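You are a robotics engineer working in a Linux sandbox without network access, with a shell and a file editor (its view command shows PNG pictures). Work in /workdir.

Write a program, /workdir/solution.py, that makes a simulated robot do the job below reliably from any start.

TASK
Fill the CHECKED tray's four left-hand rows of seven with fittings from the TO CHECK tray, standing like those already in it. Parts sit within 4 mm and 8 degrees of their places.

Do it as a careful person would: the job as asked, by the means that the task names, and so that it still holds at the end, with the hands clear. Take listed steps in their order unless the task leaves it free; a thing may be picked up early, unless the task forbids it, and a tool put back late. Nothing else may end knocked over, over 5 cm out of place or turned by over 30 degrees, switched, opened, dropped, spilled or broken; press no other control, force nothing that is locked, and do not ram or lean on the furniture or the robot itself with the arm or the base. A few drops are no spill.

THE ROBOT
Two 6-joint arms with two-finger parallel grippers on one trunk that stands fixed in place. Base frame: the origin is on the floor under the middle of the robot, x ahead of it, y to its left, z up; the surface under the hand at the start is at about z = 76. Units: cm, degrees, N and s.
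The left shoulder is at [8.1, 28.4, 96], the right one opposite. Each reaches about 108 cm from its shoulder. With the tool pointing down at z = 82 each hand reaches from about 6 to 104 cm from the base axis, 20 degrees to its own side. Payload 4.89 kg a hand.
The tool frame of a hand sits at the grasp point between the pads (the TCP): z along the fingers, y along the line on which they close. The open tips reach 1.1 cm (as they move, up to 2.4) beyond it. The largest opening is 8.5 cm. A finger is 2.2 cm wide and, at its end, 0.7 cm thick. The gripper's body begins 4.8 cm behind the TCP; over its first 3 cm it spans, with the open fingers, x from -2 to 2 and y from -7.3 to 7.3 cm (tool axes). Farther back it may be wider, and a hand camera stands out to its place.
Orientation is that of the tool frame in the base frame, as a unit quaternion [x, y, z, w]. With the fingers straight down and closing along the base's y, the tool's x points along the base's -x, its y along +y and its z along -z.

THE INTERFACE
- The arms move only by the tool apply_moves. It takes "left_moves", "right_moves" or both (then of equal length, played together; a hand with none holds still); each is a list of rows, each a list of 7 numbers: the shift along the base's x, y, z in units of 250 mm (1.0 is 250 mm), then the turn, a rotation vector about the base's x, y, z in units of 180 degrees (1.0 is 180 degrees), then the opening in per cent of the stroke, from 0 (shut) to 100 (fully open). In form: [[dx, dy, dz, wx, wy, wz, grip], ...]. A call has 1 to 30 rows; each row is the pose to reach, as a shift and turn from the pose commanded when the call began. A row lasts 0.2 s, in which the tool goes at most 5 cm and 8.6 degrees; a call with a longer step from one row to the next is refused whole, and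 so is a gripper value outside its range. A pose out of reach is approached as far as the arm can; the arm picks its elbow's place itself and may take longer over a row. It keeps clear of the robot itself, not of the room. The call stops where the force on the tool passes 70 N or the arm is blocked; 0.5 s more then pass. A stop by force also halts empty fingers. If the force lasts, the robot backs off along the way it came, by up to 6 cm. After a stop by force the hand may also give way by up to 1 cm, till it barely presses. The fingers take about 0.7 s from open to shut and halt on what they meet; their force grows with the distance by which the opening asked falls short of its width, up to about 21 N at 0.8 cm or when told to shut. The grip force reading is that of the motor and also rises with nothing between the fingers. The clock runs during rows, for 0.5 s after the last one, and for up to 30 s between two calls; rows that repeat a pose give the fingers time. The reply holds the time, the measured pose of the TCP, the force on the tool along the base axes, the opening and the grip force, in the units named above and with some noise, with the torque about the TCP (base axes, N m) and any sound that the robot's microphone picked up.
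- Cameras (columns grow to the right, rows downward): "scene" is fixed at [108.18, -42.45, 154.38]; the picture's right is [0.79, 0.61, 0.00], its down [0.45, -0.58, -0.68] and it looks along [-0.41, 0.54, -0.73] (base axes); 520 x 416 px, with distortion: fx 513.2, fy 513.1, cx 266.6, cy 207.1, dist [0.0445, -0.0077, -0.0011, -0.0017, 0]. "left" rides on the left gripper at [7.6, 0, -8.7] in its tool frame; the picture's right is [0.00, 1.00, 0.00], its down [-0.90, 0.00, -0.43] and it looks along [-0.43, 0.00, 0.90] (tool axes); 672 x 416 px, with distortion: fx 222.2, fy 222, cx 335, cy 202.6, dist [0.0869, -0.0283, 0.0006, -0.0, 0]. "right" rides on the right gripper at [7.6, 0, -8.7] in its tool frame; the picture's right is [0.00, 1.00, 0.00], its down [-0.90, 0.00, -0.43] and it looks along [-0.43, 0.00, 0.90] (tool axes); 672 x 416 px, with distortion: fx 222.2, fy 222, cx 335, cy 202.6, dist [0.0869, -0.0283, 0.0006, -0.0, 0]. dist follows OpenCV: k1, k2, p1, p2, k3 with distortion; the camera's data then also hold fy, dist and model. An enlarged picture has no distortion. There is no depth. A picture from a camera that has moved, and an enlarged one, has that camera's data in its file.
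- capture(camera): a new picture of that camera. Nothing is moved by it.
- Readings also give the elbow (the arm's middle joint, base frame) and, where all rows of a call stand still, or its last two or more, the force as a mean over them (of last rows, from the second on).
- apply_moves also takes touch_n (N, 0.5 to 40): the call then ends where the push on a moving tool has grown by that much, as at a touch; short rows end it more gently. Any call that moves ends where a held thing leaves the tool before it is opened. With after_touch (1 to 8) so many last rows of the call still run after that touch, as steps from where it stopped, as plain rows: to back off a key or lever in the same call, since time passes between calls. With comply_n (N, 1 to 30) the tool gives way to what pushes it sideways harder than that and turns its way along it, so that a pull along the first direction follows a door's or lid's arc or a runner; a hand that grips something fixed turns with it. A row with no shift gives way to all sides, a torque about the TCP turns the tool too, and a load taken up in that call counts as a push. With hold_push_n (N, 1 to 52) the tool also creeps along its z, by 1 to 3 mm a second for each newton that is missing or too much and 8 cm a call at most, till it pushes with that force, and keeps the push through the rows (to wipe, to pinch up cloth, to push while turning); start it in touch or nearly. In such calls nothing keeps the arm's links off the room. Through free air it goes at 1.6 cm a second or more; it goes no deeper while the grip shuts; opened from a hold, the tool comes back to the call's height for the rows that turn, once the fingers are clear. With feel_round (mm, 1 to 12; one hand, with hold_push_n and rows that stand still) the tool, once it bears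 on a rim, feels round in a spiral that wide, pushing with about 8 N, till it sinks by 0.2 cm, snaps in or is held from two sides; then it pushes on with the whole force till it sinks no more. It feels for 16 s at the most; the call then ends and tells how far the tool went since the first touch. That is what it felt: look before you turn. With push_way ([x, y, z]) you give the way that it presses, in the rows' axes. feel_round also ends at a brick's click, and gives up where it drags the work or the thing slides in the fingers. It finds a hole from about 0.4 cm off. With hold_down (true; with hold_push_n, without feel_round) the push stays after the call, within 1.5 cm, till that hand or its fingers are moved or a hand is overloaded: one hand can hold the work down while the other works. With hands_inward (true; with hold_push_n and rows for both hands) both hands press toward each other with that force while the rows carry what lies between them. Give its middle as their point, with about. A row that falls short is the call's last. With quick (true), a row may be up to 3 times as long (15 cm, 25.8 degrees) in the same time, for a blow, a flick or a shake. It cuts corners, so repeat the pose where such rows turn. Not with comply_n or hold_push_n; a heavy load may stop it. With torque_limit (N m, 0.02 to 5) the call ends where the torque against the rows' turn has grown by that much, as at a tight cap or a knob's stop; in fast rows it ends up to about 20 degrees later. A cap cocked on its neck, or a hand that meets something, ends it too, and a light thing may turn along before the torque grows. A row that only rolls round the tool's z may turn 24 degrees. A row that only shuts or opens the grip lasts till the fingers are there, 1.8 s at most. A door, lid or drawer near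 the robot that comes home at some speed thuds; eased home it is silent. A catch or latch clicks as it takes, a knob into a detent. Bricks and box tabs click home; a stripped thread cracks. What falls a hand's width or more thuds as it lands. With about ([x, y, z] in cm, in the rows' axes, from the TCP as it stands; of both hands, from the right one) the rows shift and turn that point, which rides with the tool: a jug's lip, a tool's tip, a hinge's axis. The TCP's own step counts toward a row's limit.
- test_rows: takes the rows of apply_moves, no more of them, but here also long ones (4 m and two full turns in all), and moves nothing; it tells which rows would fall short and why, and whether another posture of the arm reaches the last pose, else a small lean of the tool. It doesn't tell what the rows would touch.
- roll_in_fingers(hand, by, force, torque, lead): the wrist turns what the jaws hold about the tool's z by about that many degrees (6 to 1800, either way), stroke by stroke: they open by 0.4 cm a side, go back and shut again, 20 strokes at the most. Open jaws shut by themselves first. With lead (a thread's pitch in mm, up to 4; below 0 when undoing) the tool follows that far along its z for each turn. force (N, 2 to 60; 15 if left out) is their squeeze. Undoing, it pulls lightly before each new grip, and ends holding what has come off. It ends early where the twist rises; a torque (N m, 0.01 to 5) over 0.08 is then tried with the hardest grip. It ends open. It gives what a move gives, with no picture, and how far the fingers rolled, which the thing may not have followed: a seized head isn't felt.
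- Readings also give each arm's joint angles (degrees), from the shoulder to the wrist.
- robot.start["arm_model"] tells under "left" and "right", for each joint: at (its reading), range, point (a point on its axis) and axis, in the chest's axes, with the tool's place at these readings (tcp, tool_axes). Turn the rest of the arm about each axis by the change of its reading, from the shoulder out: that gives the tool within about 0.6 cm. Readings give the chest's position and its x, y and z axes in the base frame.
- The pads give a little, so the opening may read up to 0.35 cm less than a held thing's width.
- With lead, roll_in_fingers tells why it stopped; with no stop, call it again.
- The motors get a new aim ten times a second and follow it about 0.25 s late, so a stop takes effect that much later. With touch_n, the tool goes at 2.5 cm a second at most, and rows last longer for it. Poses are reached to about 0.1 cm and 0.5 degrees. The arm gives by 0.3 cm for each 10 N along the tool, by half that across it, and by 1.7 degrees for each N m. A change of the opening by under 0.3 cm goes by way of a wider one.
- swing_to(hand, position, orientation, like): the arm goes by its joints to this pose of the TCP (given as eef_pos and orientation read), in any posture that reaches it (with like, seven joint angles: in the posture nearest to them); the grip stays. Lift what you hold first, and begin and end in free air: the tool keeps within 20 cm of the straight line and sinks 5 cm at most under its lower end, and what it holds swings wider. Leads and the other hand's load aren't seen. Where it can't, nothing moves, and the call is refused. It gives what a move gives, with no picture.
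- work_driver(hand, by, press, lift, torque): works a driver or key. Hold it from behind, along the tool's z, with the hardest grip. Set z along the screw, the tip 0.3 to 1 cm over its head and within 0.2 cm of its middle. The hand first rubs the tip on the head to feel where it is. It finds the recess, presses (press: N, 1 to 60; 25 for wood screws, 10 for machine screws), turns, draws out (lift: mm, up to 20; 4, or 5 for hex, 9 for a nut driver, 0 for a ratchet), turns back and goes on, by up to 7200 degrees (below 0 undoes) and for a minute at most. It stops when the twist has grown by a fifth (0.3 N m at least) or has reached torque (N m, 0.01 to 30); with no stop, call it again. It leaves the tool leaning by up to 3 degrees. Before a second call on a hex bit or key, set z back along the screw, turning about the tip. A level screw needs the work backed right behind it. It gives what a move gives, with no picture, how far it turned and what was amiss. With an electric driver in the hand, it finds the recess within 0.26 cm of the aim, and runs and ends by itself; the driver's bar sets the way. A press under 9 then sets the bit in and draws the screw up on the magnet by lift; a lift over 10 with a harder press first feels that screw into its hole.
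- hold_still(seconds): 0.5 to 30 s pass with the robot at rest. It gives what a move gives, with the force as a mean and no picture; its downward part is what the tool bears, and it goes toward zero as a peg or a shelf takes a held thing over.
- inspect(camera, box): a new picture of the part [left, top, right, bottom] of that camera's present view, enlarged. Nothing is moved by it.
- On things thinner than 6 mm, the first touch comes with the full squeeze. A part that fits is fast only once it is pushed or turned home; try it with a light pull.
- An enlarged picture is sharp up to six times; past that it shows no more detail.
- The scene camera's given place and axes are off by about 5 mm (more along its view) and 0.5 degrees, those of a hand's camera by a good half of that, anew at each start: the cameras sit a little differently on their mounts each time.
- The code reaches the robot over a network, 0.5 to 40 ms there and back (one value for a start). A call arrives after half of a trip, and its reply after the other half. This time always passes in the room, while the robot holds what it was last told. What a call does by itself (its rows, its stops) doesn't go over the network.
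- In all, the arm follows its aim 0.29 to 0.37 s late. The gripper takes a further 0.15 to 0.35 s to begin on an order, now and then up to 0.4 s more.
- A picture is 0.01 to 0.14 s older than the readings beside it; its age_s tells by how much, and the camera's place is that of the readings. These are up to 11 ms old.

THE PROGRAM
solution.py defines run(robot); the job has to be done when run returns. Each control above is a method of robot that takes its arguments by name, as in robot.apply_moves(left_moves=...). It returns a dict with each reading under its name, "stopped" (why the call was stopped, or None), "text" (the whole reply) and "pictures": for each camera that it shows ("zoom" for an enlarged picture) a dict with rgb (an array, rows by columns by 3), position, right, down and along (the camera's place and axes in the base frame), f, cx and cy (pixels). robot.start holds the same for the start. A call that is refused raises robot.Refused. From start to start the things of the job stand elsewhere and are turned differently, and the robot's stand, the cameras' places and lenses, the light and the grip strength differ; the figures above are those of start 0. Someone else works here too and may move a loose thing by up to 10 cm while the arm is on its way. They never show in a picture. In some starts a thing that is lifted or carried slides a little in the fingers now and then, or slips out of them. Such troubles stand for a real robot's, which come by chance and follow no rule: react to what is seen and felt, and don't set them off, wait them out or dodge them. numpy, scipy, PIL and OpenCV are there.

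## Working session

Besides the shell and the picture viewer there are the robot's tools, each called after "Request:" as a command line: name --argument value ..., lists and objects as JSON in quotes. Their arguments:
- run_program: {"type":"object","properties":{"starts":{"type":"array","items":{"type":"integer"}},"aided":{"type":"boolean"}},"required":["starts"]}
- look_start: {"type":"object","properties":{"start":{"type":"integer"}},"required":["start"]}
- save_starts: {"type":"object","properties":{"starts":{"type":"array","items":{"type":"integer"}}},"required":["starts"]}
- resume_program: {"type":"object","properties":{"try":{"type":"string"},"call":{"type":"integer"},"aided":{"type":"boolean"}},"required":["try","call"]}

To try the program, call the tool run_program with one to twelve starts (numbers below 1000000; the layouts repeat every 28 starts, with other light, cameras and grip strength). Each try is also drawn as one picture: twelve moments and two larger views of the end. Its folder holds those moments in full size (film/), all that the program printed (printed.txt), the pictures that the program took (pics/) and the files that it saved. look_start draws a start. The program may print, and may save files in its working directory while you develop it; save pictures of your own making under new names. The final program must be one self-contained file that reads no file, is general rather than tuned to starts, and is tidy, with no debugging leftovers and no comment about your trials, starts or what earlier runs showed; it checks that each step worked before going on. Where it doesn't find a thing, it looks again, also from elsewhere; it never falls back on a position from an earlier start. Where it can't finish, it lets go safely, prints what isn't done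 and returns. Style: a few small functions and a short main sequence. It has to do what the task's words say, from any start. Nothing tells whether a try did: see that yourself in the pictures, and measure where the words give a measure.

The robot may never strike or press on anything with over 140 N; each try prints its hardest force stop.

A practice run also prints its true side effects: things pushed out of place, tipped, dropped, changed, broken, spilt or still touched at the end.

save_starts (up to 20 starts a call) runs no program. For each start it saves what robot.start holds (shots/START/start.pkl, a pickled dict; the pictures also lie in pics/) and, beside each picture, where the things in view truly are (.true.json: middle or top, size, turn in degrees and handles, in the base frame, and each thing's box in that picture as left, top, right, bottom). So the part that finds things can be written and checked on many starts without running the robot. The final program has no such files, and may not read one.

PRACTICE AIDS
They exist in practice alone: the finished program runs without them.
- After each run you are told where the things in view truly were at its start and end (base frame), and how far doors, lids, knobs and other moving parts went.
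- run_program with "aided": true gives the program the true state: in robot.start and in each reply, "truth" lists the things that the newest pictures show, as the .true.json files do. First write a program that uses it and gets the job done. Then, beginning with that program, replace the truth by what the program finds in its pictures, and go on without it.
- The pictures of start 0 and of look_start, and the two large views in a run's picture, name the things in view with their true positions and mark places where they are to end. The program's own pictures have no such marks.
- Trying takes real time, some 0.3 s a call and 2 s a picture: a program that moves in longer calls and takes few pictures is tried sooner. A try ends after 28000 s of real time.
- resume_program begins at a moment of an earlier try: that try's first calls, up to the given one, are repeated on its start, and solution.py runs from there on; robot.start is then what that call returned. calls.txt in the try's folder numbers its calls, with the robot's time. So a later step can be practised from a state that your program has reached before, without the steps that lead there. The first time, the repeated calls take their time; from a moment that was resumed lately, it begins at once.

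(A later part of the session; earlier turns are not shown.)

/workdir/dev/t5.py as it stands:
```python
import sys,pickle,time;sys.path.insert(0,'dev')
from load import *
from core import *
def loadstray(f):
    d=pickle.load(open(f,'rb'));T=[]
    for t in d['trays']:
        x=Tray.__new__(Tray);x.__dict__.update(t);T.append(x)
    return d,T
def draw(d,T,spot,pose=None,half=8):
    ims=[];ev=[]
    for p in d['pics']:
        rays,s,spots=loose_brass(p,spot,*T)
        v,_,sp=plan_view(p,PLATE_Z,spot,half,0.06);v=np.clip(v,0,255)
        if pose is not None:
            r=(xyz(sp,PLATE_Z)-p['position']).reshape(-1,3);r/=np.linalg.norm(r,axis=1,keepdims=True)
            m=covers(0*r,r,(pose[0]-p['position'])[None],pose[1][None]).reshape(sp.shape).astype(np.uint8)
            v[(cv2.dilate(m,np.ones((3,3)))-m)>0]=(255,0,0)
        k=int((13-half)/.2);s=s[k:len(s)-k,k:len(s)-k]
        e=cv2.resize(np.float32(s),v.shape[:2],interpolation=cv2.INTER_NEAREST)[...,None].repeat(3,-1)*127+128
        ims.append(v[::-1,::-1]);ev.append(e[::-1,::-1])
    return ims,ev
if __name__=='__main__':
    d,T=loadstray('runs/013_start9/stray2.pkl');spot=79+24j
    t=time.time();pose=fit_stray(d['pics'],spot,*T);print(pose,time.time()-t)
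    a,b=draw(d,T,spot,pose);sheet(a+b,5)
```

```bash
cd /workdir; sed -n 330,900p dev/core.py
```

```text
    def shifted(self, shift):
        return self.at + shift, self.turn

    def move(self, *poses, grip=None, step=4.0, rest=1, **options):
        """Go through the poses in straight lines; true if nothing stopped the tool."""
        self.grip = self.grip if grip is None else grip
        self.holding &= self.grip == 0
        rows, at, turn = [], self.at, self.turn
        for goal, goal_turn in poses or [(at, turn)]:
            swing = (goal_turn * turn.inv()).as_rotvec()
            count = int(max(np.linalg.norm(goal - at) / step, np.linalg.norm(swing) / 0.14)) + 1
            for part in np.arange(1, count + 1) / count:
                total = Rotation.from_rotvec(part * swing) * turn * self.turn.inv()
                rows.append([*(at + part * (goal - at) - self.at) / 25,
                             *total.as_rotvec() / np.pi, self.grip])
            at, turn = goal, goal_turn
        rows = np.array(rows + rows[-1:] * rest).tolist()
        return self.call(self.robot.apply_moves, **{self.side + "_moves": rows}, **options)

    def go(self, *poses, **options):
        if not self.move(*poses, **options):
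            raise Trouble("the arm did not get where it was sent")

    def centre_on(self, pose, within):
        for _ in range(5):
            if abs(flat(pose[0] - self.at)) < within and abs(pose[0][2] - self.at[2]) < 0.12:
                return
            self.go(pose)

    def shut_on(self, axis, least, most):
        opening = self.grip
        self.go(grip=0, rest=0)
        if not least < self.width < most:
            self.go(grip=opening, rest=0)
            raise Trouble("the fingers missed a fitting")
        self.holding, self.axis = True, self.turn.inv().apply(axis)
        self.taken_at = flat(self.at + self.turn.apply(self.hold))

    def rise(self, z=HIGH):
        if self.at[2] < z - 0.3:
            self.move(self.shifted((z - self.at[2]) * UP), step=2.0)

    def swing(self, spot, turn):
        """Up into free air, then by the joints to any orientation, over the spot or short of it."""
        self.rise()
        wrist = spot - WRIST * flat(turn.apply(UP)) - self.base
        at = xyz(spot - wrist * max(0, 1 - 80 / abs(wrist)), HIGH + 3)
        like = [*self.robot.start[self.side + "_joint angles"][:6], self.posture(at, turn)[1]]
        self.call(self.robot.swing_to, hand=self.side, position=at.tolist(),
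                  orientation=turn.as_quat().tolist(), like=np.array(like).tolist())

    def retreat(self):
        """Clear of the work, and turned as for work."""
        self.swing(flat(self.at), self.turned(flat(self.at)))

    def park(self):
        """Back to the arm's own side of the bench, fingers down."""
        spot = self.base + 46
        self.swing(spot, self.turned(spot, 0, 0))
        self.calibrated = False

    def look(self, box=None):
        if box is None:
            pic = self.robot.capture(camera=self.side)["pictures"][self.side]
        else:
            pic = self.robot.inspect(camera=self.side, box=box)["pictures"]["zoom"]
        return mounted(pic, self.mount)

    def view(self, spot, height, short=6.0, lean=LEAN, roll=180):
        """A picture from that high over the fittings, and that short of the spot."""
        away = np.clip(abs(spot - self.base) - short, 48, 74 + 0.6 * lean)
        foot = self.base + away * (spot - self.base) / abs(spot - self.base)
        turn = self.turned(foot, lean, roll)
        self.go((xyz(foot, self.top + height) - turn.apply(self.camera_at), turn),
                grip=0 if self.holding else WIDE, rest=2)
        return self.look()

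    def close_up(self, spot):
        """A picture from carrying height, with the spot just ahead of the fingers."""
        at, turn = self.over(spot, CARRY)
        self.go((at - xyz(4 * self.way(spot), 0), turn), grip=0 if self.holding else NARROW, rest=2)
        return self.look(CLOSE_UP)

    def marks(self, pic):
        return find_bores(pic, self.top), find_pockets(pic, self.top + PLATE_Z - TOP_Z)


# ---------------------------------------------------------------- finding the work

def calibrate(hand, spot):
    """Find how the camera sits on its mount, from views that must agree on the fittings."""
    hand.mount = np.zeros(6)
    views = [(24, 12, 5, 10), (22, 8, 12, 70), (24, 6, 20, 130), (26, 10), (18, 2)]
    pics = [hand.view(spot, *view) for view in views]
    seen = [find_bores(pic, hand.top) for pic in pics]
    if min(map(len, seen)) < 6:
        raise Trouble("too few fittings in sight")
    rays = [(xyz(s, hand.top) - pic["position"]) @ pic["axes"] for s, pic in zip(seen, pics)]
    spots = np.concatenate(seen)
    _, group = connected_components(abs(spots[:, None] - spots) < 1.2)
    size = np.bincount(group)

    def misfit(guess):
        hits = []
        for pic, ray in zip(pics, rays):
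            camera = mounted(pic, guess[:6])
            way = ray @ camera["axes"].T
            reach = (TOP_Z + guess[6] - camera["position"][2]) / way[:, 2]
            hits.append(flat(camera["position"]) + reach * flat(way))
        hits = np.concatenate(hits)
        means = (np.bincount(group, hits.real) + 1j * np.bincount(group, hits.imag)) / size
        error = (hits - means[group]) / 0.03
        return np.r_[error.real, error.imag, guess / [0.3, 0.3, 0.3, 0.006, 0.006, 0.006, 0.2]]

    fit = least_squares(misfit, np.zeros(7), loss="cauchy")
    if np.median(abs(fit.fun)) > 0.8 or np.sum(size == len(views)) < 4:
        raise Trouble("the views do not agree")
    hand.mount, hand.top, hand.calibrated = fit.x[:6], TOP_Z + fit.x[6], True


def survey(hand, hints):
    """Look down on both trays; gives the TO CHECK tray and the emptier, CHECKED one."""
    hand.rise(TOP_Z + 12)
    queue, visited, bores, pockets = list(hints), [], [], []
    while queue and len(visited) < 12:
        visited.append(queue.pop(0))
        new_bores, new_pockets = hand.marks(hand.view(visited[-1], 26))
        bores, pockets = np.r_[bores, new_bores], np.r_[pockets, new_pockets]
        trays = find_trays(merged(bores), merged(pockets))[:2]
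        wishes = [tray.centre() for tray in trays]
        if len(trays) == 1:
            wishes += [wishes[0] - 28j, wishes[0] + 28j]
        if len(trays) == 2:
            source, target = trays
            wishes += [target.spot(node) for node in sorted(WANTED - target.full - target.empty)]
            wishes += [target.spot((0, 3)), source.spot((source.last_row, 3))]
            wishes += [t.centre() + far for t in trays if not t.whole for far in (-12, 12)]
        wishes = [wish for wish in wishes if nearest(np.array(visited), wish, 6) is None]
        if len(trays) == 2 and not wishes and source.whole and target.whole:
            source.rows = range(source.last_row + 1 - ROWS, source.last_row + 1)
            return source, target
        queue = wishes[:1] + queue
    raise Trouble("the two trays were not found")


def reach_needed(hand, source, target):
    holes = WANTED - target.full
    fittings = sorted(abs(source.spot(node) - hand.base) for node in source.full)
    return max(fittings[:len(holes)] + [abs(target.spot(node) - hand.base) for node in holes])


# ---------------------------------------------------------------- one fitting

def pick(hand, spot, level=0.0):
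    """Grip the top of the fitting that stands there, level higher than in a tray."""
    if spot is None:
        raise Trouble("a fitting is not where it was")
    hand.go(hand.over(spot, CARRY - 2), hand.over(spot, level + 2.2))
    hand.centre_on(hand.over(spot, level + 2.2), 0.25)
    hand.go(hand.over(spot, level), step=0.5, touch_n=5)
    hand.centre_on(hand.over(spot, level), 0.1)
    hand.shut_on(UP, NIPPLE - 0.25, NIPPLE + 0.25)


def lift(hand):
    rise = hand.over(flat(hand.at), CARRY)[0][2] - hand.at[2]
    hand.go(hand.shifted(1.6 * UP), hand.shifted(rise * UP), step=1.6, rest=0)


def held_foot(hand, pic):
    """How far the held fitting's lower end, seen down its bore, is from where it should be."""
    due = hand.at + hand.turn.apply(hand.hold)
    top, score = find_circle(pic, due, [(0.38, 0.45), (0.62, 0.7)], 1.0, 0.025)
    if top is None or score < 0.4:
        return 0
    hand.hold[1] = hand.turn.inv().apply(xyz(top, due[2]) - hand.at)[1]
    foot, score = find_circle(pic, xyz(top, due[2] - LENGTH), [(0.37, 0.45)], 0.4, 0.03)
    foot = top if foot is None or score < 0.5 else foot
    return foot - flat(hand.at + hand.turn.apply(hand.hold))


def sinks_in(hand, spot):
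    """Lower the fitting until it touches; true if it went down into the pocket."""
    hand.centre_on(hand.over(spot, SPIGOT + 0.6), 0.06)
    hand.move(hand.over(spot, -0.3), step=0.3, rest=0, touch_n=4)
    return hand.at[2] < hand.over(spot, 0.8)[0][2]


def place(hand, tray, node):
    """Seat the held fitting, feeling for the pocket if need be; true if it is in."""
    inner, outer = (r * np.exp(2j * np.pi * np.arange(n) / n) for r, n in ((0.14, 6), (0.28, 11)))
    for offsets in ([0, 0, *inner], [0, *inner * 1j, *outer]):
        pic = hand.close_up(tray.spot(node))
        bores, pockets = hand.marks(pic)
        tray.confirm(bores, pockets)
        spot = tray.spot(node)
        pocket = nearest(pockets, spot, 0.3)
        spot = (spot if pocket is None else (spot + pocket) / 2) - held_foot(hand, pic)
        hand.go(hand.over(spot, CARRY))
        hand.go(hand.over(spot, SPIGOT + 0.6), step=0.5, touch_n=5)
        seated = any(sinks_in(hand, spot + offset) for offset in offsets)
        if seated:
            hand.go(grip=NARROW, rest=0)
            tray.full.add(node)
            tray.empty.discard(node)
        lift(hand)
        if seated:
            return True
    return False


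def take(hand, source, target, hole):
    """Pick a fitting that is near the hole and within easy reach; first any that is astray."""
    tray, nodes = (target, target.full - WANTED) if target.full - WANTED else (source, source.full)
    node = hand.choose(tray, nodes, lambda n: max(abs(tray.spot(n) - hand.base), EASY_REACH)
                       + 0.3 * abs(tray.spot(n) - target.spot(hole)))
    bores, pockets = hand.marks(hand.close_up(tray.spot(node)))
    tray.confirm(bores, pockets)
    pick(hand, nearest(bores, tray.spot(node), 0.5))
    tray.full.remove(node)
    tray.empty.add(node)
    lift(hand)


def fill(hand, source, target):
    while WANTED - target.full:
        hole = hand.choose(target, WANTED - target.full, lambda node: (node[0], -node[1]))
        if not hand.holding:
            take(hand, source, target, hole)
        if not place(hand, target, hole):
            set_down(hand, target)
            raise Trouble("a fitting would not go in")


# ---------------------------------------------------------------- a fitting that fell

def minimise(cost, bounds, size, rounds):
    return differential_evolution(cost, bounds, popsize=size, maxiter=rounds, tol=0, polish=False,
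                                  vectorized=True, updating="deferred")


def standing(source, target):
    """The places in both trays where a fitting stands, or may stand."""
    unseen = set(itertools.product(source.rows, range(PER_ROW))) - source.empty
    return np.array([*map(source.spot, unseen), *map(target.spot, target.full)])


def covers(eyes, rays, middles, axes, grow=0.0):
    """For each ray and each pose of a fitting: whether the fitting is in the ray's way."""
    slant = rays @ axes.T
    across = np.maximum(1 - slant ** 2, 1e-4)
    miss = (np.cross(eyes, rays) @ axes.T + rays @ np.cross(middles, axes).T) ** 2 / across
    depth = rays @ middles.T - np.sum(rays * eyes, 1, keepdims=True)
    along = (eyes @ axes.T - np.sum(middles * axes, 1) + slant * depth) / across
    hit = np.zeros(slant.shape, bool)
    for start, end, radius in SHAPE:
        beyond = np.maximum(abs(along - (start + end) / 2) - (end - start) / 2 - grow, 0)
        hit |= beyond ** 2 * across < ((radius + grow) ** 2 - miss) * (slant ** 2 + 1e-6)
    return hit


def loose_brass(pic, spot, source, target):
    """Rays round the spot, each with its evidence for brass where no fitting stands (-1 to 1).

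    The bluish bench counts fully against; grey counts little, as brass in glare looks so too.
    The gripper and the cardboard behind the trays don't count.
    """
    view, known, spots = plan_view(pic, PLATE_Z, spot, 13, 0.2)
    rays = xyz(spots, PLATE_Z) - pic["position"]
    on_bench = spots + flat(rays) * (BENCH_Z - PLATE_Z) / rays[..., 2]
    rays = unit(rays)
    right, down, along = np.moveaxis(rays @ pic["axes"], -1, 0)
    known &= (down < 0.1 * along) | ((down < 0.55 * along) & (abs(right) < 0.3 * along))
    known &= (view.max(-1) > 45) & (view.min(-1) < 240)
    known &= ((np.minimum(source.outside(spots), target.outside(spots)) < -1)
              | (((on_bench - target.origin) / target.step).real < PER_ROW - 0.4))
    others = xyz(standing(source, target), HEX_Z) - pic["position"]
    known[known] = ~covers(0 * rays[known], rays[known], others, 0 * others + UP, 0.12).any(1)
    bench = min(0, np.percentile(warmth(np.float32(pic["rgb"][:200])), 25))
    evidence = np.interp(warmth(view), [bench + 0.05, bench + 0.12, 0.15, 0.28], [-1, -0.3, -0.3, 1])
    return rays, evidence * known, spots


def loose_bores(pics, origin, source, target):
    """Eyes and rays, from the origin, of the bores that belong to no standing fitting."""
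    eyes, rays = np.zeros((2, 0, 3))
    for pic in pics:
        bores = find_bores(pic, TOP_Z)
        bores = bores[abs(bores[:, None] - standing(source, target)).min(1) > 0.7]
        rays = np.r_[rays, unit(xyz(bores, TOP_Z) - pic["position"])]
        eyes = np.r_[eyes, np.tile(pic["position"] - origin, (len(bores), 1))]
    return eyes, rays


def fit_stray(pics, spot, source, target):
    """Middle and upward axis of a fitting that explains the loose brass and bores, or None."""
    origin, parts = xyz(spot, PLATE_Z), []
    for pic in pics:
        rays, signs, spots = loose_brass(pic, spot, source, target)
        use = (abs(spots - spot) < 6.5) & (signs != 0)
        parts.append((0 * rays[use] + pic["position"] - origin, rays[use], signs[use]))
    eyes, rays, signs = (np.float32(np.concatenate(part)) for part in zip(*parts))
    bore_eyes, bore_rays = loose_bores(pics, origin, source, target)

    def misfit(poses):
        middles, axes = np.float32(poses[:3].T), np.float32(unit(poses[3:].T))
        ends = middles + np.multiply.outer([SHAPE[0][0], SHAPE[-1][1]], axes)
        miss = np.sum(np.cross(ends[:, :, None] - bore_eyes, bore_rays) ** 2, -1).min(0)
        return -signs @ covers(eyes, rays, middles, axes) - np.sum(25 / (1 + miss / 0.1), -1)

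    def search(middle, axis, shift, swing):
        guess, spread = np.r_[middle, axis], np.repeat([shift, swing], 3)
        fit = minimise(misfit, np.c_[guess - spread, guess + spread], 10, 45)
        return -fit.fun, fit.x[:3], unit(fit.x[3:])

    _, middle, axis = search(1.5 * UP, 0 * UP, 4.0, 1.0)
    fits = search(middle, axis, 0.7, 0.4), search(middle + 0.4 * axis, -axis, 0.9, 0.4)
    score, middle, axis = max(fits, key=lambda fit: fit[0])
    return (origin + middle, axis) if score > max(100, 0.4 * np.sum(signs > 0)) else None


def stray_views(hand, spot):
    return [hand.view(spot + aside * hand.way(spot), 19, short)
            for aside, short in ((0, 0), (10j, 8), (0, 16), (-10j, 8), (0, 6))]


def find_stray(hand, source, target):
    """Middle and axis of the lost fitting, or None if it has fallen into a pocket."""
    start, end = hand.lost
    queue = [*np.linspace(start, end, int(abs(end - start) / 12 + 1.7)),
             *((start + end) / 2 + 18 * 1j ** np.arange(4))]
    visited = []
    while queue and len(visited) < 14:
        visited.append(spot := queue.pop(0))
        pics = stray_views(hand, spot)
        bores = merged(np.concatenate([find_bores(pic, hand.top) for pic in pics]))
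        source.follow(bores)
        target.follow(bores)
        if source.nodes(bores, 0.3) & source.empty or target.nodes(bores, 0.3) - target.full:
            return None
        _, signs, spots = zip(*[loose_brass(pic, spot, source, target) for pic in pics])
        brass = cv2.GaussianBlur(np.maximum(signs, 0).mean(0), (0, 0), 6)
        seed = spots[0].flat[brass.argmax()]
        if brass.max() < 0.04:
            continue
        stray = fit_stray(pics, seed, source, target)
        if stray and abs(flat(stray[0]) - spot) < 3:
            hand.lost = flat(stray[0]), flat(stray[0])
            return stray
        if stray or nearest(np.array(visited), seed, 3) is None:
            queue.insert(0, flat(stray[0]) if stray else seed)
    raise Trouble("a dropped fitting was not found")


def tip_reach(width):
    return 2.4 - 1.3 * (width / 8.5) ** 2


def clearance(at, turns, width, opening, source, target):
    """For grippers that shut from opening to width: the least room to rails, fittings and floor."""
    tip, y = tip_reach(width), opening / 2
    boxes = [(-1.1, 1.1, width / 2, y + 0.75, tip - 1.5, tip), (-1.1, 1.1, y, y + 1.3, tip - 4, tip - 1.5),
             (-1.5, 1.5, y, y + 3, -4.8, tip - 4), (-2, 2, 0, 7, -7.8, -4.8),
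             (-4, 4, 0, 4, -16, -7.8), (5, 10, 0, 2.4, -12, -7.7)]
    corners = np.array([np.broadcast_arrays(*box, y)[:6] for box in boxes]).T[..., None]
    grid = np.mgrid[0:1:5j, 0:1:3j, 0:1:3j].reshape(3, 1, -1)
    half = (corners[:, ::2] * (1 - grid) + corners[:, 1::2] * grid).reshape(len(y), 3, -1)
    points = at[:, None] + (turns.as_matrix() @ np.c_[half, half * [[1], [-1], [1]]]).swapaxes(1, 2)
    spots, z = flat(points), points[..., 2]
    gap = KDTree(xyz(standing(source, target), 0)).query(xyz(spots, 0), distance_upper_bound=3)[0]
    outside = np.minimum(source.outside(spots), target.outside(spots))
    things = [(gap - 0.8, z - TOP_Z), (gap - 1.45, z - HEX_Z - 1), (abs(outside) - 0.3, z - RAIL_Z),
              (outside - 0.3, 3 * (z - PLATE_Z)), (3 * (z - BENCH_Z),) * 2]
    return np.max(things, axis=1).min((0, 2))


def contacts(local):
    """Where the two pads meet points given from the finger tips, in the tool's axes."""
    x, y, z = np.moveaxis(local, -1, 0)
    off_pad = 9.0 * ((abs(x) > 1.3) | (z > 0.2))
    weights = [softmax((side * y - off_pad) / 0.08, axis=1) for side in (1, -1)]
    return [np.sum(weight[..., None] * local, 1) for weight in weights]


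def plan_grasp(hand, middle, axis, source, target):
    """The firmest and roomiest grip on a stray, if possible one in which it can be stood up."""
    frame = Rotation.align_vectors([axis], [UP])[0]
    surface = frame.apply(np.concatenate([xyz(radius * np.exp(2j * np.pi * np.arange(16) / 16), z)
                                          for *ends, radius in SHAPE for z in np.linspace(*ends, 6)]))

    def grips(guesses):
        skew, along, spin, pitch, aside, deep, spare = guesses
        turns = frame * Rotation.from_euler("ZXY", np.c_[spin, skew, pitch], degrees=True)
        tips = along[:, None] * axis + turns.apply(xyz(aside, deep))
        one, two = contacts((surface - tips[:, None]) @ turns.as_matrix())
        width = np.maximum(one[:, 1] - two[:, 1] + 0.1, 0.1)
        at = middle + tips + turns.apply(xyz(0.5j * (one + two)[:, 1], -tip_reach(width)))
        tool, opening = turns.apply(UP), width + 2 * spare
        on_pad = np.min([np.minimum(1.1 - abs(c[:, 0]), -c[:, 2]) for c in (one, two)], 0)
        firm = (1.5 * np.tanh(2 * on_pad) - np.linalg.norm((one - two)[:, ::2], axis=1) / width
                - 0.5 * abs(np.sin(np.radians(2 * skew))) - 0.3 * turns.apply([0, 1, 0])[:, 2] ** 2)
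        room = np.minimum(clearance(at, turns, width, opening, source, target), spare - 0.15)
        stands = np.clip(-tool @ axis / 0.76, -1, 1) ** 3
        possible = (hand.reaches(xyz(flat(at - 3 * tool), CLEAR), turns) & (tool[:, 2] < -0.55)
                    & (opening < 8.4))
        return firm + np.minimum(3 * room, np.tanh(2 * room)) + 0.4 * stands - 9 * ~possible, at, turns, opening

    free = [(-200, 200), (-200, 200), (-0.9, 0.9), (0.1, 1.4), (0.3, 1)]
    fits = [minimise(lambda guesses: -grips(guesses)[0], [*kind, *free], 12, 60).x for kind in GRIPS]
    score, at, turns, opening = grips(np.transpose(fits))
    best = int(score.argmax())
    if score[best] < -0.7:
        raise Trouble("a dropped fitting lies where the fingers cannot get at it")
    return at[best], turns[best], opening[best]


def grab(hand, axis, at, turn, opening):
    near = at - 3 * turn.apply(UP)
    hand.swing(flat(near), turn)
    hand.go((xyz(flat(near), CLEAR), turn), grip=opening / 0.085)
    hand.go((near, turn), step=0.5, touch_n=5)
    hand.centre_on((near, turn), 0.1)
    hand.move((at, turn), step=0.3, touch_n=4)
    hand.shut_on(axis, NIPPLE - 0.3, opening)
    hand.move(hand.shifted(3 * UP), step=0.4, rest=0, touch_n=12)


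def set_down(hand, target):
    """Put the held fitting before the tray: upright if the grip allows, else lying, top to the arm."""
    spot, ahead = target.spot((3, -3.6)), target.step / PITCH
    turns = Rotation.random(300000)
    tool = turns.apply(UP)
    turns = turns[(tool[:, 2] < -0.75) & ((flat(tool) / ahead).real > -0.1)]
    axes, above = turns.apply(hand.axis), xyz(spot, CLEAR)
    rolling = abs(hand.posture(above, turns)[1] - hand.posture(hand.at, hand.turn)[1])
    upright = 10 * np.arccos(axes[:, 2])
    lying = 1 + 3 * abs(axes[:, 2]) + 0.5 * abs(np.angle(flat(axes) / (1j * hand.sign * ahead)))
    cost = (np.minimum(upright, lying) + rolling / 500 + turns.apply(UP)[:, 2]
            + 9 * ((rolling > 165) | ~hand.reaches(above, turns)))
    turn = turns[int(cost.argmin())]
    if abs(flat(hand.at) - spot) > 6:
        hand.rise(CLEAR)
    hand.go((xyz(spot, hand.at[2]), turn))
    if hand.move((xyz(spot, BENCH_Z + 1.5), turn), step=0.6, rest=0, touch_n=3):
        raise Trouble("there is no bench to put a fitting on")
    hand.go(grip=min(WIDE, (hand.width + 1.5) / 0.085))
    hand.lost = spot, spot
    hand.retreat()


def fetch(hand, source, target):
    """One step toward holding the lost fitting like one from a tray."""
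    if hand.holding:
        return set_down(hand, target)
    stray = find_stray(hand, source, target)
    if stray is None:
        hand.lost = None
        return
    middle, axis = stray
    spot, level = flat(middle), BENCH_Z + LENGTH - TOP_Z
    if abs(axis[2]) > 0.95 and middle[2] < BENCH_Z + 2.5 and min(source.outside(spot), target.outside(spot)) > 6:
        pick(hand, nearest(find_bores(hand.close_up(spot), hand.top + level), spot, 1.0), level)
        hand.lost = None
        lift(hand)
    else:
        grab(hand, axis, *plan_grasp(hand, middle, axis, source, target))


def recover(hand, source, target):
    """Get the lost fitting back into the fingers or a pocket; true if that worked."""
    failures = 0
    for _ in range(16):
        if not attempt(fetch, hand, source, target):
            failures += 1
            attempt(hand.retreat)
        if hand.lost is None or (failures >= 6 and not hand.holding):
            break
    return hand.lost is None


# ---------------------------------------------------------------- the job

def first_hints(robot):
    """Where to look: at the fittings that the hands see already, then along the bench."""
    pics = [mounted(robot.start["pictures"][side]) for side in ("left", "right")]
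    bores = np.concatenate([find_bores(pic, TOP_Z) for pic in pics])
    seen = [np.median(bores.real) + 1j * np.median(bores.imag)] if len(bores) else []
    return seen + SEARCH


class Job:
    """The hand at work, the parked one, and what is known of the trays."""

    def __init__(self, robot):
        self.hand, self.other = Hand(robot, "left"), Hand(robot, "right")
        self.hints, self.trays = first_hints(robot), None
        self.done, self.given_up = False, []

    def advance(self):
        """Look at both trays anew, then fill the holes or hand over to the better placed arm."""
        hand = self.hand
        if not hand.calibrated and not any(attempt(calibrate, hand, hint) for hint in self.hints):
            raise Trouble("the camera could not be checked against the fittings")
        if hand.lost is not None:
            if not recover(hand, *self.trays):
                self.given_up.append(hand.lost[1])
                hand.lost = None
            elif hand.holding:
                fill(hand, *self.trays)
        self.trays = source, target = survey(hand, self.hints)
        self.hints = [target.centre(), source.centre(), *SEARCH]
        self.done = WANTED <= target.full
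        if self.done:
            return
        limit = max(EASY_REACH, reach_needed(self.other, source, target) + 1)
        if reach_needed(hand, source, target) > limit and not hand.holding:
            hand.park()
            self.hand, self.other = self.other, hand
        else:
            fill(hand, source, target)

    def finish(self):
        """Let go, clear away, and say how the job stands."""
        if self.hand.holding:
            attempt(set_down, self.hand, self.trays[1])
            print("Not done: a fitting is left on the bench.")
        attempt(self.hand.park)
        for spot in self.given_up:
            print(f"Not done: a fitting lies loose near x = {spot.real:.0f}, y = {spot.imag:.0f}.")
        if self.done:
            print("The four left-hand rows of the CHECKED tray are full.")
        elif self.trays:
            print("Not done: not seen filled (row, place):", sorted(WANTED - self.trays[1].full))
        else:
            print("Not done: the trays were not found.")


def run(robot):
    job = Job(robot)
    attempt(job.other.park)
    for _ in range(20):
        if not attempt(job.advance):
            attempt(job.hand.retreat)
        if job.done:
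            break
    job.finish()
```

```bash
cd /workdir; cat dev/tail_log.py; cat dev/tail_drop.py; cat dev/lg.sh; cat dev/t6.py; cat dev/t7.py; ls runs/018_start16 | head -80
```

```text
# ================================================================ development logging
import pickle as _pickle
_clock = [0.0]
def log(*a):
    with open("log.txt", "a") as f:
        __import__("builtins").print("%6.1f" % _clock[0], *[np.round(v, 2) if isinstance(v, (float, complex, np.ndarray)) else v for v in a], file=f)
def print_(*a):
    log("PRINT", *a)
def _wrap(owner, name, before=None, after=None):
    old = globals()[name] if owner is None else getattr(owner, name)
    def new(*a, **k):
        if before: before(*a, **k)
        try:
            r = old(*a, **k)
        except Exception as e:
            if not getattr(e, "logged", 0):
                e.logged = 1
                log("TROUBLE in", name, repr(e)[:300])
            raise
        if after: after(r, *a, **k)
        return r
    if owner is None: globals()[name] = new
    else: setattr(owner, name, new)
def _read(h, reply):
    h.reply = reply
    _clock[0] = reply["clock"]
    s = reply.get("stopped")
    if s and "changed by as much" not in s: log("STOP", s[:90], np.array(reply[h.side + "_eef_pos"]), reply[h.side + "_gripper_width"])
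    if "out of reach" in reply.get("text", ""): log("SHORT", [l for l in reply["text"].split("\n") if "reach" in l])
    for l in reply.get("text", "").split("\n"):
        if "sound" in l or "hear" in l: log("SOUND", l)
_wrap(Hand, "read", _read)
_wrap(Hand, "go"); _wrap(Tray, "confirm", after=lambda r, t, b, p: log("  confirm", len(t.nodes(b) & t.full)))
_wrap(Hand, "swing", after=lambda r, h, s, t: log("  swung", h.side, h.at, h.reply[h.side + "_joint angles"]))
_wrap(None, "calibrate", after=lambda r, h, s: log("calib", h.side, h.mount[:3], np.degrees(h.mount[3:]), h.top))
_wrap(None, "survey", after=lambda r, h, s: log("survey", h.side, [(np.round(t.spot((k, 0)), 2), round(float(np.angle(t.step, deg=True)), 1), len(t.full), len(t.empty)) for t, k in zip(r, (r[0].last_row, 0))], "holes", len(WANTED - r[1].full)))
_wrap(None, "pick", after=lambda r, h, s, *a: log("  grip", s, h.width, h.reply[h.side + "_grasp_force"]))
_wrap(None, "held_foot", after=lambda r, h, p: log("  foot", complex(r / h.way(flat(h.at))), float(h.hold[1]), h.width))
_wrap(None, "sinks_in", after=lambda r, h, s: log("  in", complex((flat(h.at - h.over(s, 0)[0])) / h.way(s)), float(h.at[2] - h.over(s, 0)[0][2]), bool(r)))
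_wrap(None, "place", before=lambda h, t, n: log("place", n))
_wrap(None, "take")
_wrap(None, "fetch", before=lambda h, *t: log("FETCH", np.array(h.lost)))
_wrap(None, "fit_stray", after=lambda r, p, s, *t: log("STRAY", _n[0], s, *(r or [None])))
def _plan(r, h, m, a, *t):
    at, turn, op = r
    log("GRASP lean", int(np.degrees(np.arccos(-turn.apply(UP)[2]))), "ax", turn.inv().apply(a), "mid", np.round(turn.inv().apply(m - at), 1), "op", float(op), "room", float(clearance(at[None], Rotation.concatenate([turn]), np.array([op - .6]), np.array([op]), *t)[0]))
    h.planned = at
_wrap(None, "plan_grasp", after=_plan)
_wrap(Hand, "shut_on", before=lambda h, g, a, b: b > 2 and log("GRASP short by", float(np.linalg.norm(h.at - h.planned))), after=lambda r, h, g, a, b: b > 2 and log("GRASP shut", h.width))
_wrap(None, "recover", after=lambda r, *a: log("RECOVERED" if r else "GAVE UP"))
_wrap(None, "set_down", after=lambda r, h, *t: log("GRASP down", h.lost[0]))
_wrap(None, "find_stray", after=lambda r, h, *t: r is None and log("STRAY in a pocket"))
_n = [0]
def _save(r, h, spot):
    _n[0] += 1
    _pickle.dump(dict(pics=r, spot=spot, top=h.top, side=h.side, base=h.base, trays=[t.__dict__ for t in _trays[0]]), open("stray%d.pkl" % _n[0], "wb"))
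_trays = [None]
_wrap(None, "survey", after=lambda r, h, s: _trays.__setitem__(0, r))
_wrap(None, "stray_views", after=_save)


# forced drops, for practising the recovery
_rng = np.random.default_rng()
_close_up = Hand.close_up
_carry = [0]
def close_up(self, spot):
    if self.holding and self.lost is None:
        _carry[0] += 1
        if _carry[0] in DROP_AT:
            apply = self.robot.apply_moves
            class R:
                def __getattr__(s, k): return getattr(robot, k)
                def apply_moves(s, **k):
                    rows = k[self.side + "_moves"]
                    cut = int(_rng.integers(0, max(1, len(rows) - 3)))
                    log("DROP at row", cut, "of", len(rows))
                    for r in rows[cut:]: r[6] = 28
                    reply = dict(apply(**k))
                    reply["stopped"] = "the held thing left the tool (forced)"
                    return reply
            robot, self.robot = self.robot, R()
            try:
                return _close_up(self, spot)
            finally:
                self.robot = robot
    return _close_up(self, spot)
Hand.close_up = close_up
DROP_AT = {2, 5, 8, 11, 14}
_recover = recover
def recover(*a):
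    if not _recover(*a):
        raise SystemExit
    return True
_run = run
def run(robot):
    try:
        _run(robot)
    except SystemExit:
        pass
print = print_
grep -v -E "confirm|  in |  foot|place \(|  grip|swung|GRASP down|FETCH|calib|forced|in read|TROUBLE|survey.*holes [1-9]" runs/$1/log.txt | sed -e "s/np.complex128//g; s/Trouble(//; s/  */ /g; s/; the commanded pose is now the measured one//; s/STRAY \([0-9]*\) ([^)]*)/S\1/; s/GRASP //; s/PRINT Trouble://; s/^ *\([0-9]*\)\.[0-9]/\1/" | awk '/^[0-9]+ (short|shut)/{printf " %s %s", $2, $NF; next}/^[0-9]+ lean/{$1="";printf "%s",$0;next}{printf "\n%s",$0}' | cut -c1-${2:-170}
import sys;sys.path.insert(0,'dev')
from t5 import *
rows=[]
for arg in sys.argv[1:]:
    run,n=arg.split(':');d,T=loadstray(f'runs/{run}/stray{n}.pkl')
    _,signs,spots=zip(*[loose_brass(p,d['spot'],*T) for p in d['pics']])
    brass=cv2.GaussianBlur(np.maximum(signs,0).mean(0),(0,0),6);seed=spots[0].flat[brass.argmax()]
    pose=fit_stray(d['pics'],seed,*T);print(arg,np.round(seed,1),round(brass.max(),3),pose and (np.round(pose[0],1),np.round(pose[1],2)))
    a,b=draw(d,T,seed,pose,6);rows+=a+b[:1]+b[1:2]+b[3:4]
sheet(rows,8,s=0.95)
import os;os.environ['OMP_NUM_THREADS']=os.environ['OPENBLAS_NUM_THREADS']='1'
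import sys,warnings;sys.path.insert(0,'dev')
from t5 import *
import core
from multiprocessing import Pool
def one(arg):
    run,n=arg.split(':');d,T=loadstray(f'runs/{run}/stray{n}.pkl');out=[]
    h=Hand.__new__(Hand);h.base=d['base'];h.sign=1 if d['side']=='left' else -1;h.shoulder=xyz(h.base,96)
    _,signs,spots=zip(*[loose_brass(p,d['spot'],*T) for p in d['pics']])
    brass=cv2.GaussianBlur(np.maximum(signs,0).mean(0),(0,0),6);seed=spots[0].flat[brass.argmax()]
    for k in range(2):
        t=time.time();pose=fit_stray(d['pics'],seed,*T)
        s=f"{arg[4:]} {pose and np.round(pose[0],1)} {pose and np.round(pose[1],2)} {time.time()-t:.0f}s"
        if pose:
            t=time.time()
            try:
                at,turn,op=plan_grasp(h,*pose,*T);ax=turn.inv().apply(pose[1])
                tip=turn.inv().apply(pose[0]-at)
                room=clearance(at[None],Rotation.concatenate([turn]),np.array([op-.6]),np.array([op]),*T)[0]
                s+=f" | lean {np.degrees(np.arccos(-turn.apply(UP)[2])):.0f} ax {np.round(ax,2)} mid {np.round(tip,1)} op {op:.1f} room {room:.2f} {time.time()-t:.0f}s"
            except Trouble as e: s+=' | NO'
        out.append(s)
    return '\n'.join(out)
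if __name__=='__main__':
    with Pool(2) as p:
        for s in p.imap(one,sys.argv[1:]): print(s,flush=True)
calls.txt
film
film.png
log.txt
pics
printed.txt
solution.py
stray1.pkl
stray10.pkl
stray11.pkl
stray12.pkl
stray13.pkl
stray14.pkl
stray15.pkl
stray16.pkl
stray17.pkl
stray18.pkl
stray19.pkl
stray2.pkl
stray20.pkl
stray21.pkl
stray22.pkl
stray23.pkl
stray3.pkl
stray4.pkl
stray5.pkl
stray6.pkl
stray7.pkl
stray8.pkl
stray9.pkl
```

```bash
cd /workdir; bash dev/lg.sh 018_start16 | tail -70
```

```text
89 DROP at row 0 of 8
91  a fitting slipped out of the fingers
103 STRAY in a pocket
103 RECOVERED
172 DROP at row 1 of 8
174  a fitting slipped out of the fingers
186 S2 [58.33 4.05 77.55] [-0.99 0.09 0.13]
203 S3 [58.33 4.07 77.27] [-0.99 0.11 0. ] lean 5 ax [-0.19 0.98 0.01] mid [-0.2 -0.4 1.1] op 6.99 room 0.66 short 0.09 shut 5.08
278 S4 [ 53.45 -13.49 77.36] [-0.08 -1. -0.02] lean 55 ax [-0.59 -0. -0.81] mid [-0.3 0. 1.5] op 4.85 room 1.16 short 0.2 shut 3.01
334 S5 [ 53.28 -14.77 78.09] [0. 0. 1.]
352 RECOVERED
408 DROP at row 0 of 10
410  a fitting slipped out of the fingers
423 S6 [78.46 6.03 77.61] [ 0.89 0.46 -0.03]
437 S7 [78.63 6.07 77.33] [0.87 0.48 0.01] lean 0 ax [ 0.27 0.96 -0.01] mid [ 0.5 -0.4 1.5] op 6.78 room 0.36 short 0.13 shut 5.23
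499 S8 [ 51.92 -13.44 77.16] [ 0.67 -0.74 -0.04] lean 0 ax [-1. 0. 0.04] mid [0.2 0. 1.4] op 4.86 room 1.39 short 0.1 shut 2.98
553 S9 [ 52.66 -13.82 77.31] [-0. -1. 0.05] lean 55 ax [-0.52 -0. -0.85] mid [-0.4 -0. 1.5] op 4.87 room 1.15 short 0.09 shut 2.97
613 S10 [ 53.7 -13.8 78.16] [-0.05 -0.02 1. ]
630 STOP stopped in row 6 (right hand): the held thing left the tool; the commanded pose is now the [ 52.73 -14.62 90.57] 0.0
630  a fitting slipped out of the fingers
641 S11 [ 50.46 -17.05 77.21] [-0.74 -0.67 0.05]
655 S12 [ 50.49 -17.04 77.13] [-0.74 -0.67 -0.11] lean 0 ax [ 0.99 -0. 0.11] mid [ 0.2 -0. 1.4] op 4.85 room 1.38 short 0.15 shut 2.97
712 S13 [ 52.78 -14.35 77.22] [-0.04 -1. 0.03] lean 0 ax [-1. -0. -0.01] mid [2.2 0. 1.4] op 3.57 room 1.22 short 0.18 shut 1.56
766 S14 [ 52.53 -11.49 77.24] [ 0.01 -1. 0.03] lean 54 ax [-0.56 -0. -0.83] mid [-0.3 0. 1.7] op 4.86 room 1.2 short 0.11 shut 2.97
823 S15 [ 52.97 -14.9 78.08] [-0.01 0.02 1. ]
841 RECOVERED
892 DROP at row 0 of 9
894  a fitting slipped out of the fingers
906 S16 [53.38 10.06 80.67] [-0.97 -0.23 0.04] lean 10 ax [ 0.13 0.99 -0.07] mid [-0.1 -0.4 0.9] op 6.24 room 0.24 short 0.12 shut 5.05
945 STOP stopped in row 5 (right hand): the held thing left the tool; the commanded pose is now the [52.64 9.88 86.67] 1.91
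945  a fitting slipped out of the fingers
961 S17 [51.77 10.27 80.66] [-1. -0.03 0.04] lean 56 ax [-0.52 -0. -0.85] mid [1.9 0. 4. ] op 3.19 room 0.61 short 0.14 shut 1.61
1003 STOP stopped in row 4 (right hand): the held thing left the tool; the commanded pose is now the [47.45 10.06 85.71] 0.0
1003  a fitting slipped out of the fingers
1021 S18 [52.25 10.34 80.75] [-0.97 -0.24 0.1 ]
1038 S19 [52.23 10.32 80.66] [-0.98 -0.21 0.02] lean 0 ax [ 0.09 1. -0. ] mid [-0.9 -0.4 1.7] op 6.96 room 0.43 short 0.13 shut 5.08
1077 STOP stopped in row 4 (right hand): the held thing left the tool; the commanded pose is now the [52.12 9.35 86.85] 0.47
1077  a fitting slipped out of the fingers
1093 S20 [51.81 9.94 80.79] [-0.99 -0.09 0.12] lean 51 ax [-0.53 -0. -0.85] mid [2. 0. 4.] op 3.31 room 0.69 short 0.35 shut 1.61
1130 STOP stopped in row 4 (right hand): the held thing left the tool; the commanded pose is now the [47.5 9.7 85.95] 0.0
1130  a fitting slipped out of the fingers
1148 S21 [53.06 10.04 80.77] [-1. 0.06 0.06]
1163 S22 [53.01 10. 80.86] [-1. 0.08 0.02] lean 8 ax [-0. 1. -0.] mid [-0.1 -0.4 0.9] op 6.7 room 0.65 short 0.15 shut 4.97
1202 STOP stopped in row 5 (right hand): the held thing left the tool; the commanded pose is now the [52.51 9.7 86.83] 1.43
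1202  a fitting slipped out of the fingers
1218 S23 [52.17 10. 80.74] [-0.99 0.16 0. ] lean 0 ax [-0. -1. -0.] mid [0.2 0.4 1. ] op 7.05 room 0.88 short 0.05 shut 5.01
1253 STOP stopped in row 5 (right hand): the held thing left the tool; the commanded pose is now the [51.83 10.01 86.86] 0.02
1253  a fitting slipped out of the fingers
1257 GAVE UP
```

```bash
cd /workdir; python3 dev/t6.py 018_start16:16 018_start16:17 018_start16:22; grep -n "survey" runs/018_start16/log.txt | tail -2; awk '$1>895 && $1<1010' runs/018_start16/log.txt; head -5 runs/018_start16/calls.txt; awk '{print}' runs/018_start16/calls.txt | grep -n " 94[0-9]\.\| 93[0-9]\." | cut -c1-250
```

```text
018_start16:16 (53.2+10j) 0.391 (array([53.4, 10. , 80.7]), array([-0.98, -0.21,  0.05]))
018_start16:17 (52+10.5j) 0.337 (array([51.8, 10.2, 80.7]), array([-1.  , -0.01, -0.05]))
018_start16:22 (53.5+10j) 0.392 (array([53. , 10. , 80.9]), array([-1.  ,  0.08,  0.03]))
6:  52.7 survey right [(np.complex128(54.92+9j), 5.0, 48, 0), (np.complex128(65.92-2.74j), 0.1, 16, 46)] holes 12
24: 114.5 survey right [(np.complex128(54.91+9j), 4.9, 51, 1), (np.complex128(65.92-2.74j), 0.1, 17, 47)] holes 11
 897.3   swung right [ 65.51 -16.58 102.21] [5.3, 10.5, 0.0, 112.0, 154.5, 74.6, 156.6]
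 897.3 FETCH [54.95 +9.04j 65.5 -16.61j]
 906.9 STRAY 16 (53.35+10.04j) [53.38 10.06 80.67] [-0.97 -0.23  0.04]
 906.9 GRASP lean 10 ax [ 0.13  0.99 -0.07] mid [-0.1 -0.4  0.9] op 6.24 room 0.24
 932.3   swung right [ 53.05   9.21 102.22] [33.0, 24.1, 0.0, 80.1, 109.2, 80.7, -61.7]
 940.9 GRASP short by 0.12
 942.7 GRASP shut 5.05
 944.0 FETCH [53.38+10.06j 53.38+10.06j]
 945.8 STOP stopped in row 5 (right hand): the held thing left the tool; the commanded pose is now the [52.64  9.88 86.67] 1.91
 945.8 TROUBLE in read Trouble('a fitting slipped out of the fingers')
 945.8 PRINT Trouble: a fitting slipped out of the fingers
 953.1   swung right [ 52.58   9.91 102.18] [31.9, 16.8, 0.0, 103.8, 152.7, 75.5, 158.0]
 953.1 FETCH [52.63+9.87j 52.64+9.88j]
 961.8 STRAY 17 (52.03+10.47j) [51.77 10.27 80.66] [-1.   -0.03  0.04]
 961.8 GRASP lean 56 ax [-0.52 -0.   -0.85] mid [1.9 0.  4. ] op 3.19 room 0.61
 989.1   swung right [ 44.87  10.01 102.23] [55.6, 22.5, 0.0, 109.7, 174.6, 131.6, -141.7]
 999.3 GRASP short by 0.14
1000.7 GRASP shut 1.61
1002.1 FETCH [51.77+10.27j 51.77+10.27j]
1003.9 STOP stopped in row 4 (right hand): the held thing left the tool; the commanded pose is now the [47.45 10.06 85.71] 0.0
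1003.9 TROUBLE in read Trouble('a fitting slipped out of the fingers')
1003.9 PRINT Trouble: a fitting slipped out of the fingers
1 1.9 s swing_to
2 3.7 s apply_moves
3 3.7 s capture
4 6.4 s apply_moves
5 6.4 s capture
496:496 932.3 s swing_to
497:497 933.8 s apply_moves
498:498 937.0 s apply_moves
499:499 938.0 s apply_moves
500:500 940.9 s apply_moves
501:501 942.7 s apply_moves
502:502 944.0 s apply_moves
503:503 945.8 s apply_moves
504:504 948.0 s apply_moves
```

View /workdir/view/a.png

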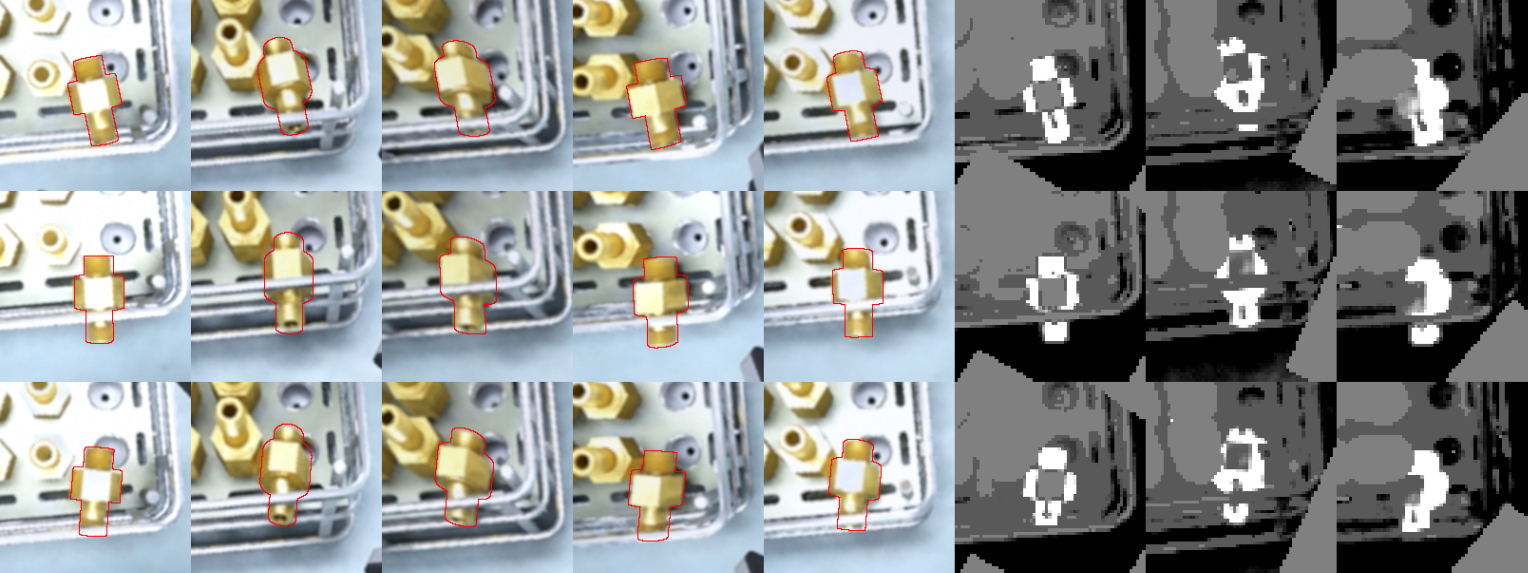

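```bash
cd /workdir; bash dev/lg.sh 018_start2 220 | tail -22; grep -v -E "confirm|  in |  foot" runs/018_start2/log.txt | tail -60 | cut -c1-260 | head -40
```

```text
335 SHORT ['left hand out of reach, approached as far as the arm can: row 3 (row 3: joint 6 at its end (1 is at the shoulder); short by 1.1 cm and 9.0 degrees)']
335  the arm did not get where it was sent
342  a move was refused: the rows must be a list of 1 to 30 entries
352  a move was refused: the rows must be a list of 1 to 30 entries
352  a move was refused: it found no way there; nothing moved
355  a move was refused: the rows must be a list of 1 to 30 entries
355  a move was refused: it found no way there; nothing moved
357  a move was refused: the rows must be a list of 1 to 30 entries
357  a move was refused: it found no way there; nothing moved
358  a move was refused: the rows must be a list of 1 to 30 entries
358  a move was refused: it found no way there; nothing moved
360  a move was refused: the rows must be a list of 1 to 30 entries
360  a move was refused: it found no way there; nothing moved
362  a move was refused: the rows must be a list of 1 to 30 entries
362  a move was refused: it found no way there; nothing moved
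363  a move was refused: the rows must be a list of 1 to 30 entries
363  a move was refused: it found no way there; nothing moved
365  a move was refused: the rows must be a list of 1 to 30 entries
365  a move was refused: it found no way there; nothing moved
366  a move was refused: the rows must be a list of 1 to 30 entries
366  a move was refused: it found no way there; nothing moved
366 GAVE UP
 330.9 FETCH [82.52+3.37j 82.52+3.37j]
 332.6 SHORT ['left hand out of reach, approached as far as the arm can: row 3 (row 3: joint 6 at its end (1 is at the shoulder); short by 1.2 cm and 9.0 degrees)']
 332.6 TROUBLE in go Trouble('the arm did not get where it was sent')
 332.6 PRINT Trouble: the arm did not get where it was sent
 333.8   swung left [ 65.76  -4.59 102.22] [23.2, 24.3, 0.0, 93.2, 149.9, 76.1, 159.5]
 333.8 FETCH [82.52+3.37j 82.52+3.37j]
 335.5 SHORT ['left hand out of reach, approached as far as the arm can: row 3 (row 3: joint 6 at its end (1 is at the shoulder); short by 1.1 cm and 9.0 degrees)']
 335.5 TROUBLE in go Trouble('the arm did not get where it was sent')
 335.5 PRINT Trouble: the arm did not get where it was sent
 336.7   swung left [ 64.36  -5.28 102.16] [24.2, 23.5, 0.0, 94.3, 150.0, 76.1, 159.2]
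 336.7 FETCH [82.52+3.37j 82.52+3.37j]
 342.5 TROUBLE in set_down Trouble('a move was refused: the rows must be a list of 1 to 30 entries')
 342.5 PRINT Trouble: a move was refused: the rows must be a list of 1 to 30 entries
 346.5   swung left [ 47.54 -13.73 102.22] [37.0, 16.5, 0.0, 104.1, 152.7, 75.3, 157.8]
 346.5 FETCH [82.52+3.37j 82.52+3.37j]
 352.2 TROUBLE in set_down Trouble('a move was refused: the rows must be a list of 1 to 30 entries')
 352.2 PRINT Trouble: a move was refused: the rows must be a list of 1 to 30 entries
 352.2 TROUBLE in swing Trouble('a move was refused: it found no way there; nothing moved')
 352.2 PRINT Trouble: a move was refused: it found no way there; nothing moved
 352.2 FETCH [82.52+3.37j 82.52+3.37j]
 355.4 TROUBLE in set_down Trouble('a move was refused: the rows must be a list of 1 to 30 entries')
 355.4 PRINT Trouble: a move was refused: the rows must be a list of 1 to 30 entries
 355.4 TROUBLE in swing Trouble('a move was refused: it found no way there; nothing moved')
 355.4 PRINT Trouble: a move was refused: it found no way there; nothing moved
 355.4 FETCH [82.52+3.37j 82.52+3.37j]
 357.2 TROUBLE in set_down Trouble('a move was refused: the rows must be a list of 1 to 30 entries')
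 357.2 PRINT Trouble: a move was refused: the rows must be a list of 1 to 30 entries
 357.2 TROUBLE in swing Trouble('a move was refused: it found no way there; nothing moved')
 357.2 PRINT Trouble: a move was refused: it found no way there; nothing moved
 357.2 FETCH [82.52+3.37j 82.52+3.37j]
 358.8 TROUBLE in set_down Trouble('a move was refused: the rows must be a list of 1 to 30 entries')
 358.8 PRINT Trouble: a move was refused: the rows must be a list of 1 to 30 entries
 358.8 TROUBLE in swing Trouble('a move was refused: it found no way there; nothing moved')
 358.8 PRINT Trouble: a move was refused: it found no way there; nothing moved
 358.8 FETCH [82.52+3.37j 82.52+3.37j]
 360.4 TROUBLE in set_down Trouble('a move was refused: the rows must be a list of 1 to 30 entries')
 360.4 PRINT Trouble: a move was refused: the rows must be a list of 1 to 30 entries
 360.4 TROUBLE in swing Trouble('a move was refused: it found no way there; nothing moved')
 360.4 PRINT Trouble: a move was refused: it found no way there; nothing moved
 360.4 FETCH [82.52+3.37j 82.52+3.37j]
```

```bash
cd /workdir; bash dev/lg.sh 018_start7 220 | tail -22; ls runs/018_start7/*.pkl | wc -l
```

```text
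742 DROP at row 6 of 10
745  a fitting slipped out of the fingers
776 S15 [ 71.76 -12.63 81.42] [0. 0.02 1. ]
790 S16 [ 71.79 -12.54 81.38] [-0.01 -0.01 1. ] lean 12 ax [-0.21 -0. -0.98] mid [-0. -0. 1.] op 4.85 room 0.89 short 0.11 shut 2.6
850 S17 [ 57.73 -13.53 78.04] [-0.03 -0.02 1. ]
867 RECOVERED
915 DROP at row 3 of 10
917  a fitting slipped out of the fingers
939 S19 [67.99 -3.52 81.01] [-0.03 -1. 0.02]
952 S20 [67.97 -3.46 80.87] [-0.04 -1. 0.05] lean 3 ax [-0.04 1. 0.01] mid [-0.3 -0.4 1.1] op 6.43 room -0.03 short 2.58
989  the fingers missed a fitting
1007 S21 [67.97 -3.48 80.77] [-0. -1. -0.03] lean 1 ax [-0. 1. 0.01] mid [ 0.2 -0.4 1. ] op 6.53 room -0.05 short 2.69
1044  the fingers missed a fitting
1062 S22 [67.97 -3.45 80.76] [-0.03 -1. 0.03] lean 3 ax [-0.03 1. 0.02] mid [-0.4 -0.4 1. ] op 6.44 room -0.04 short 2.2
1099  the fingers missed a fitting
1117 S23 [67.98 -4.34 80.75] [-0.01 -0.99 0.14] lean 9 ax [-0.01 1. 0.01] mid [-0.5 -0.4 1.5] op 6.35 room 0.06 short 2.23
1149  the fingers missed a fitting
1167 S24 [67.99 -4.39 80.75] [-0.01 -0.99 0.15] lean 8 ax [-0.02 1. 0. ] mid [-0.4 -0.4 1.2] op 6.23 room 0.06 short 2.52
1203  the fingers missed a fitting
1221 S25 [68.02 -4.44 80.85] [-0.02 -1. 0.09] lean 5 ax [-0.03 1. -0. ] mid [-0.4 -0.4 1.2] op 6.19 room 0.06 short 2.31
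1257  the fingers missed a fitting
1267 GAVE UP
25
```

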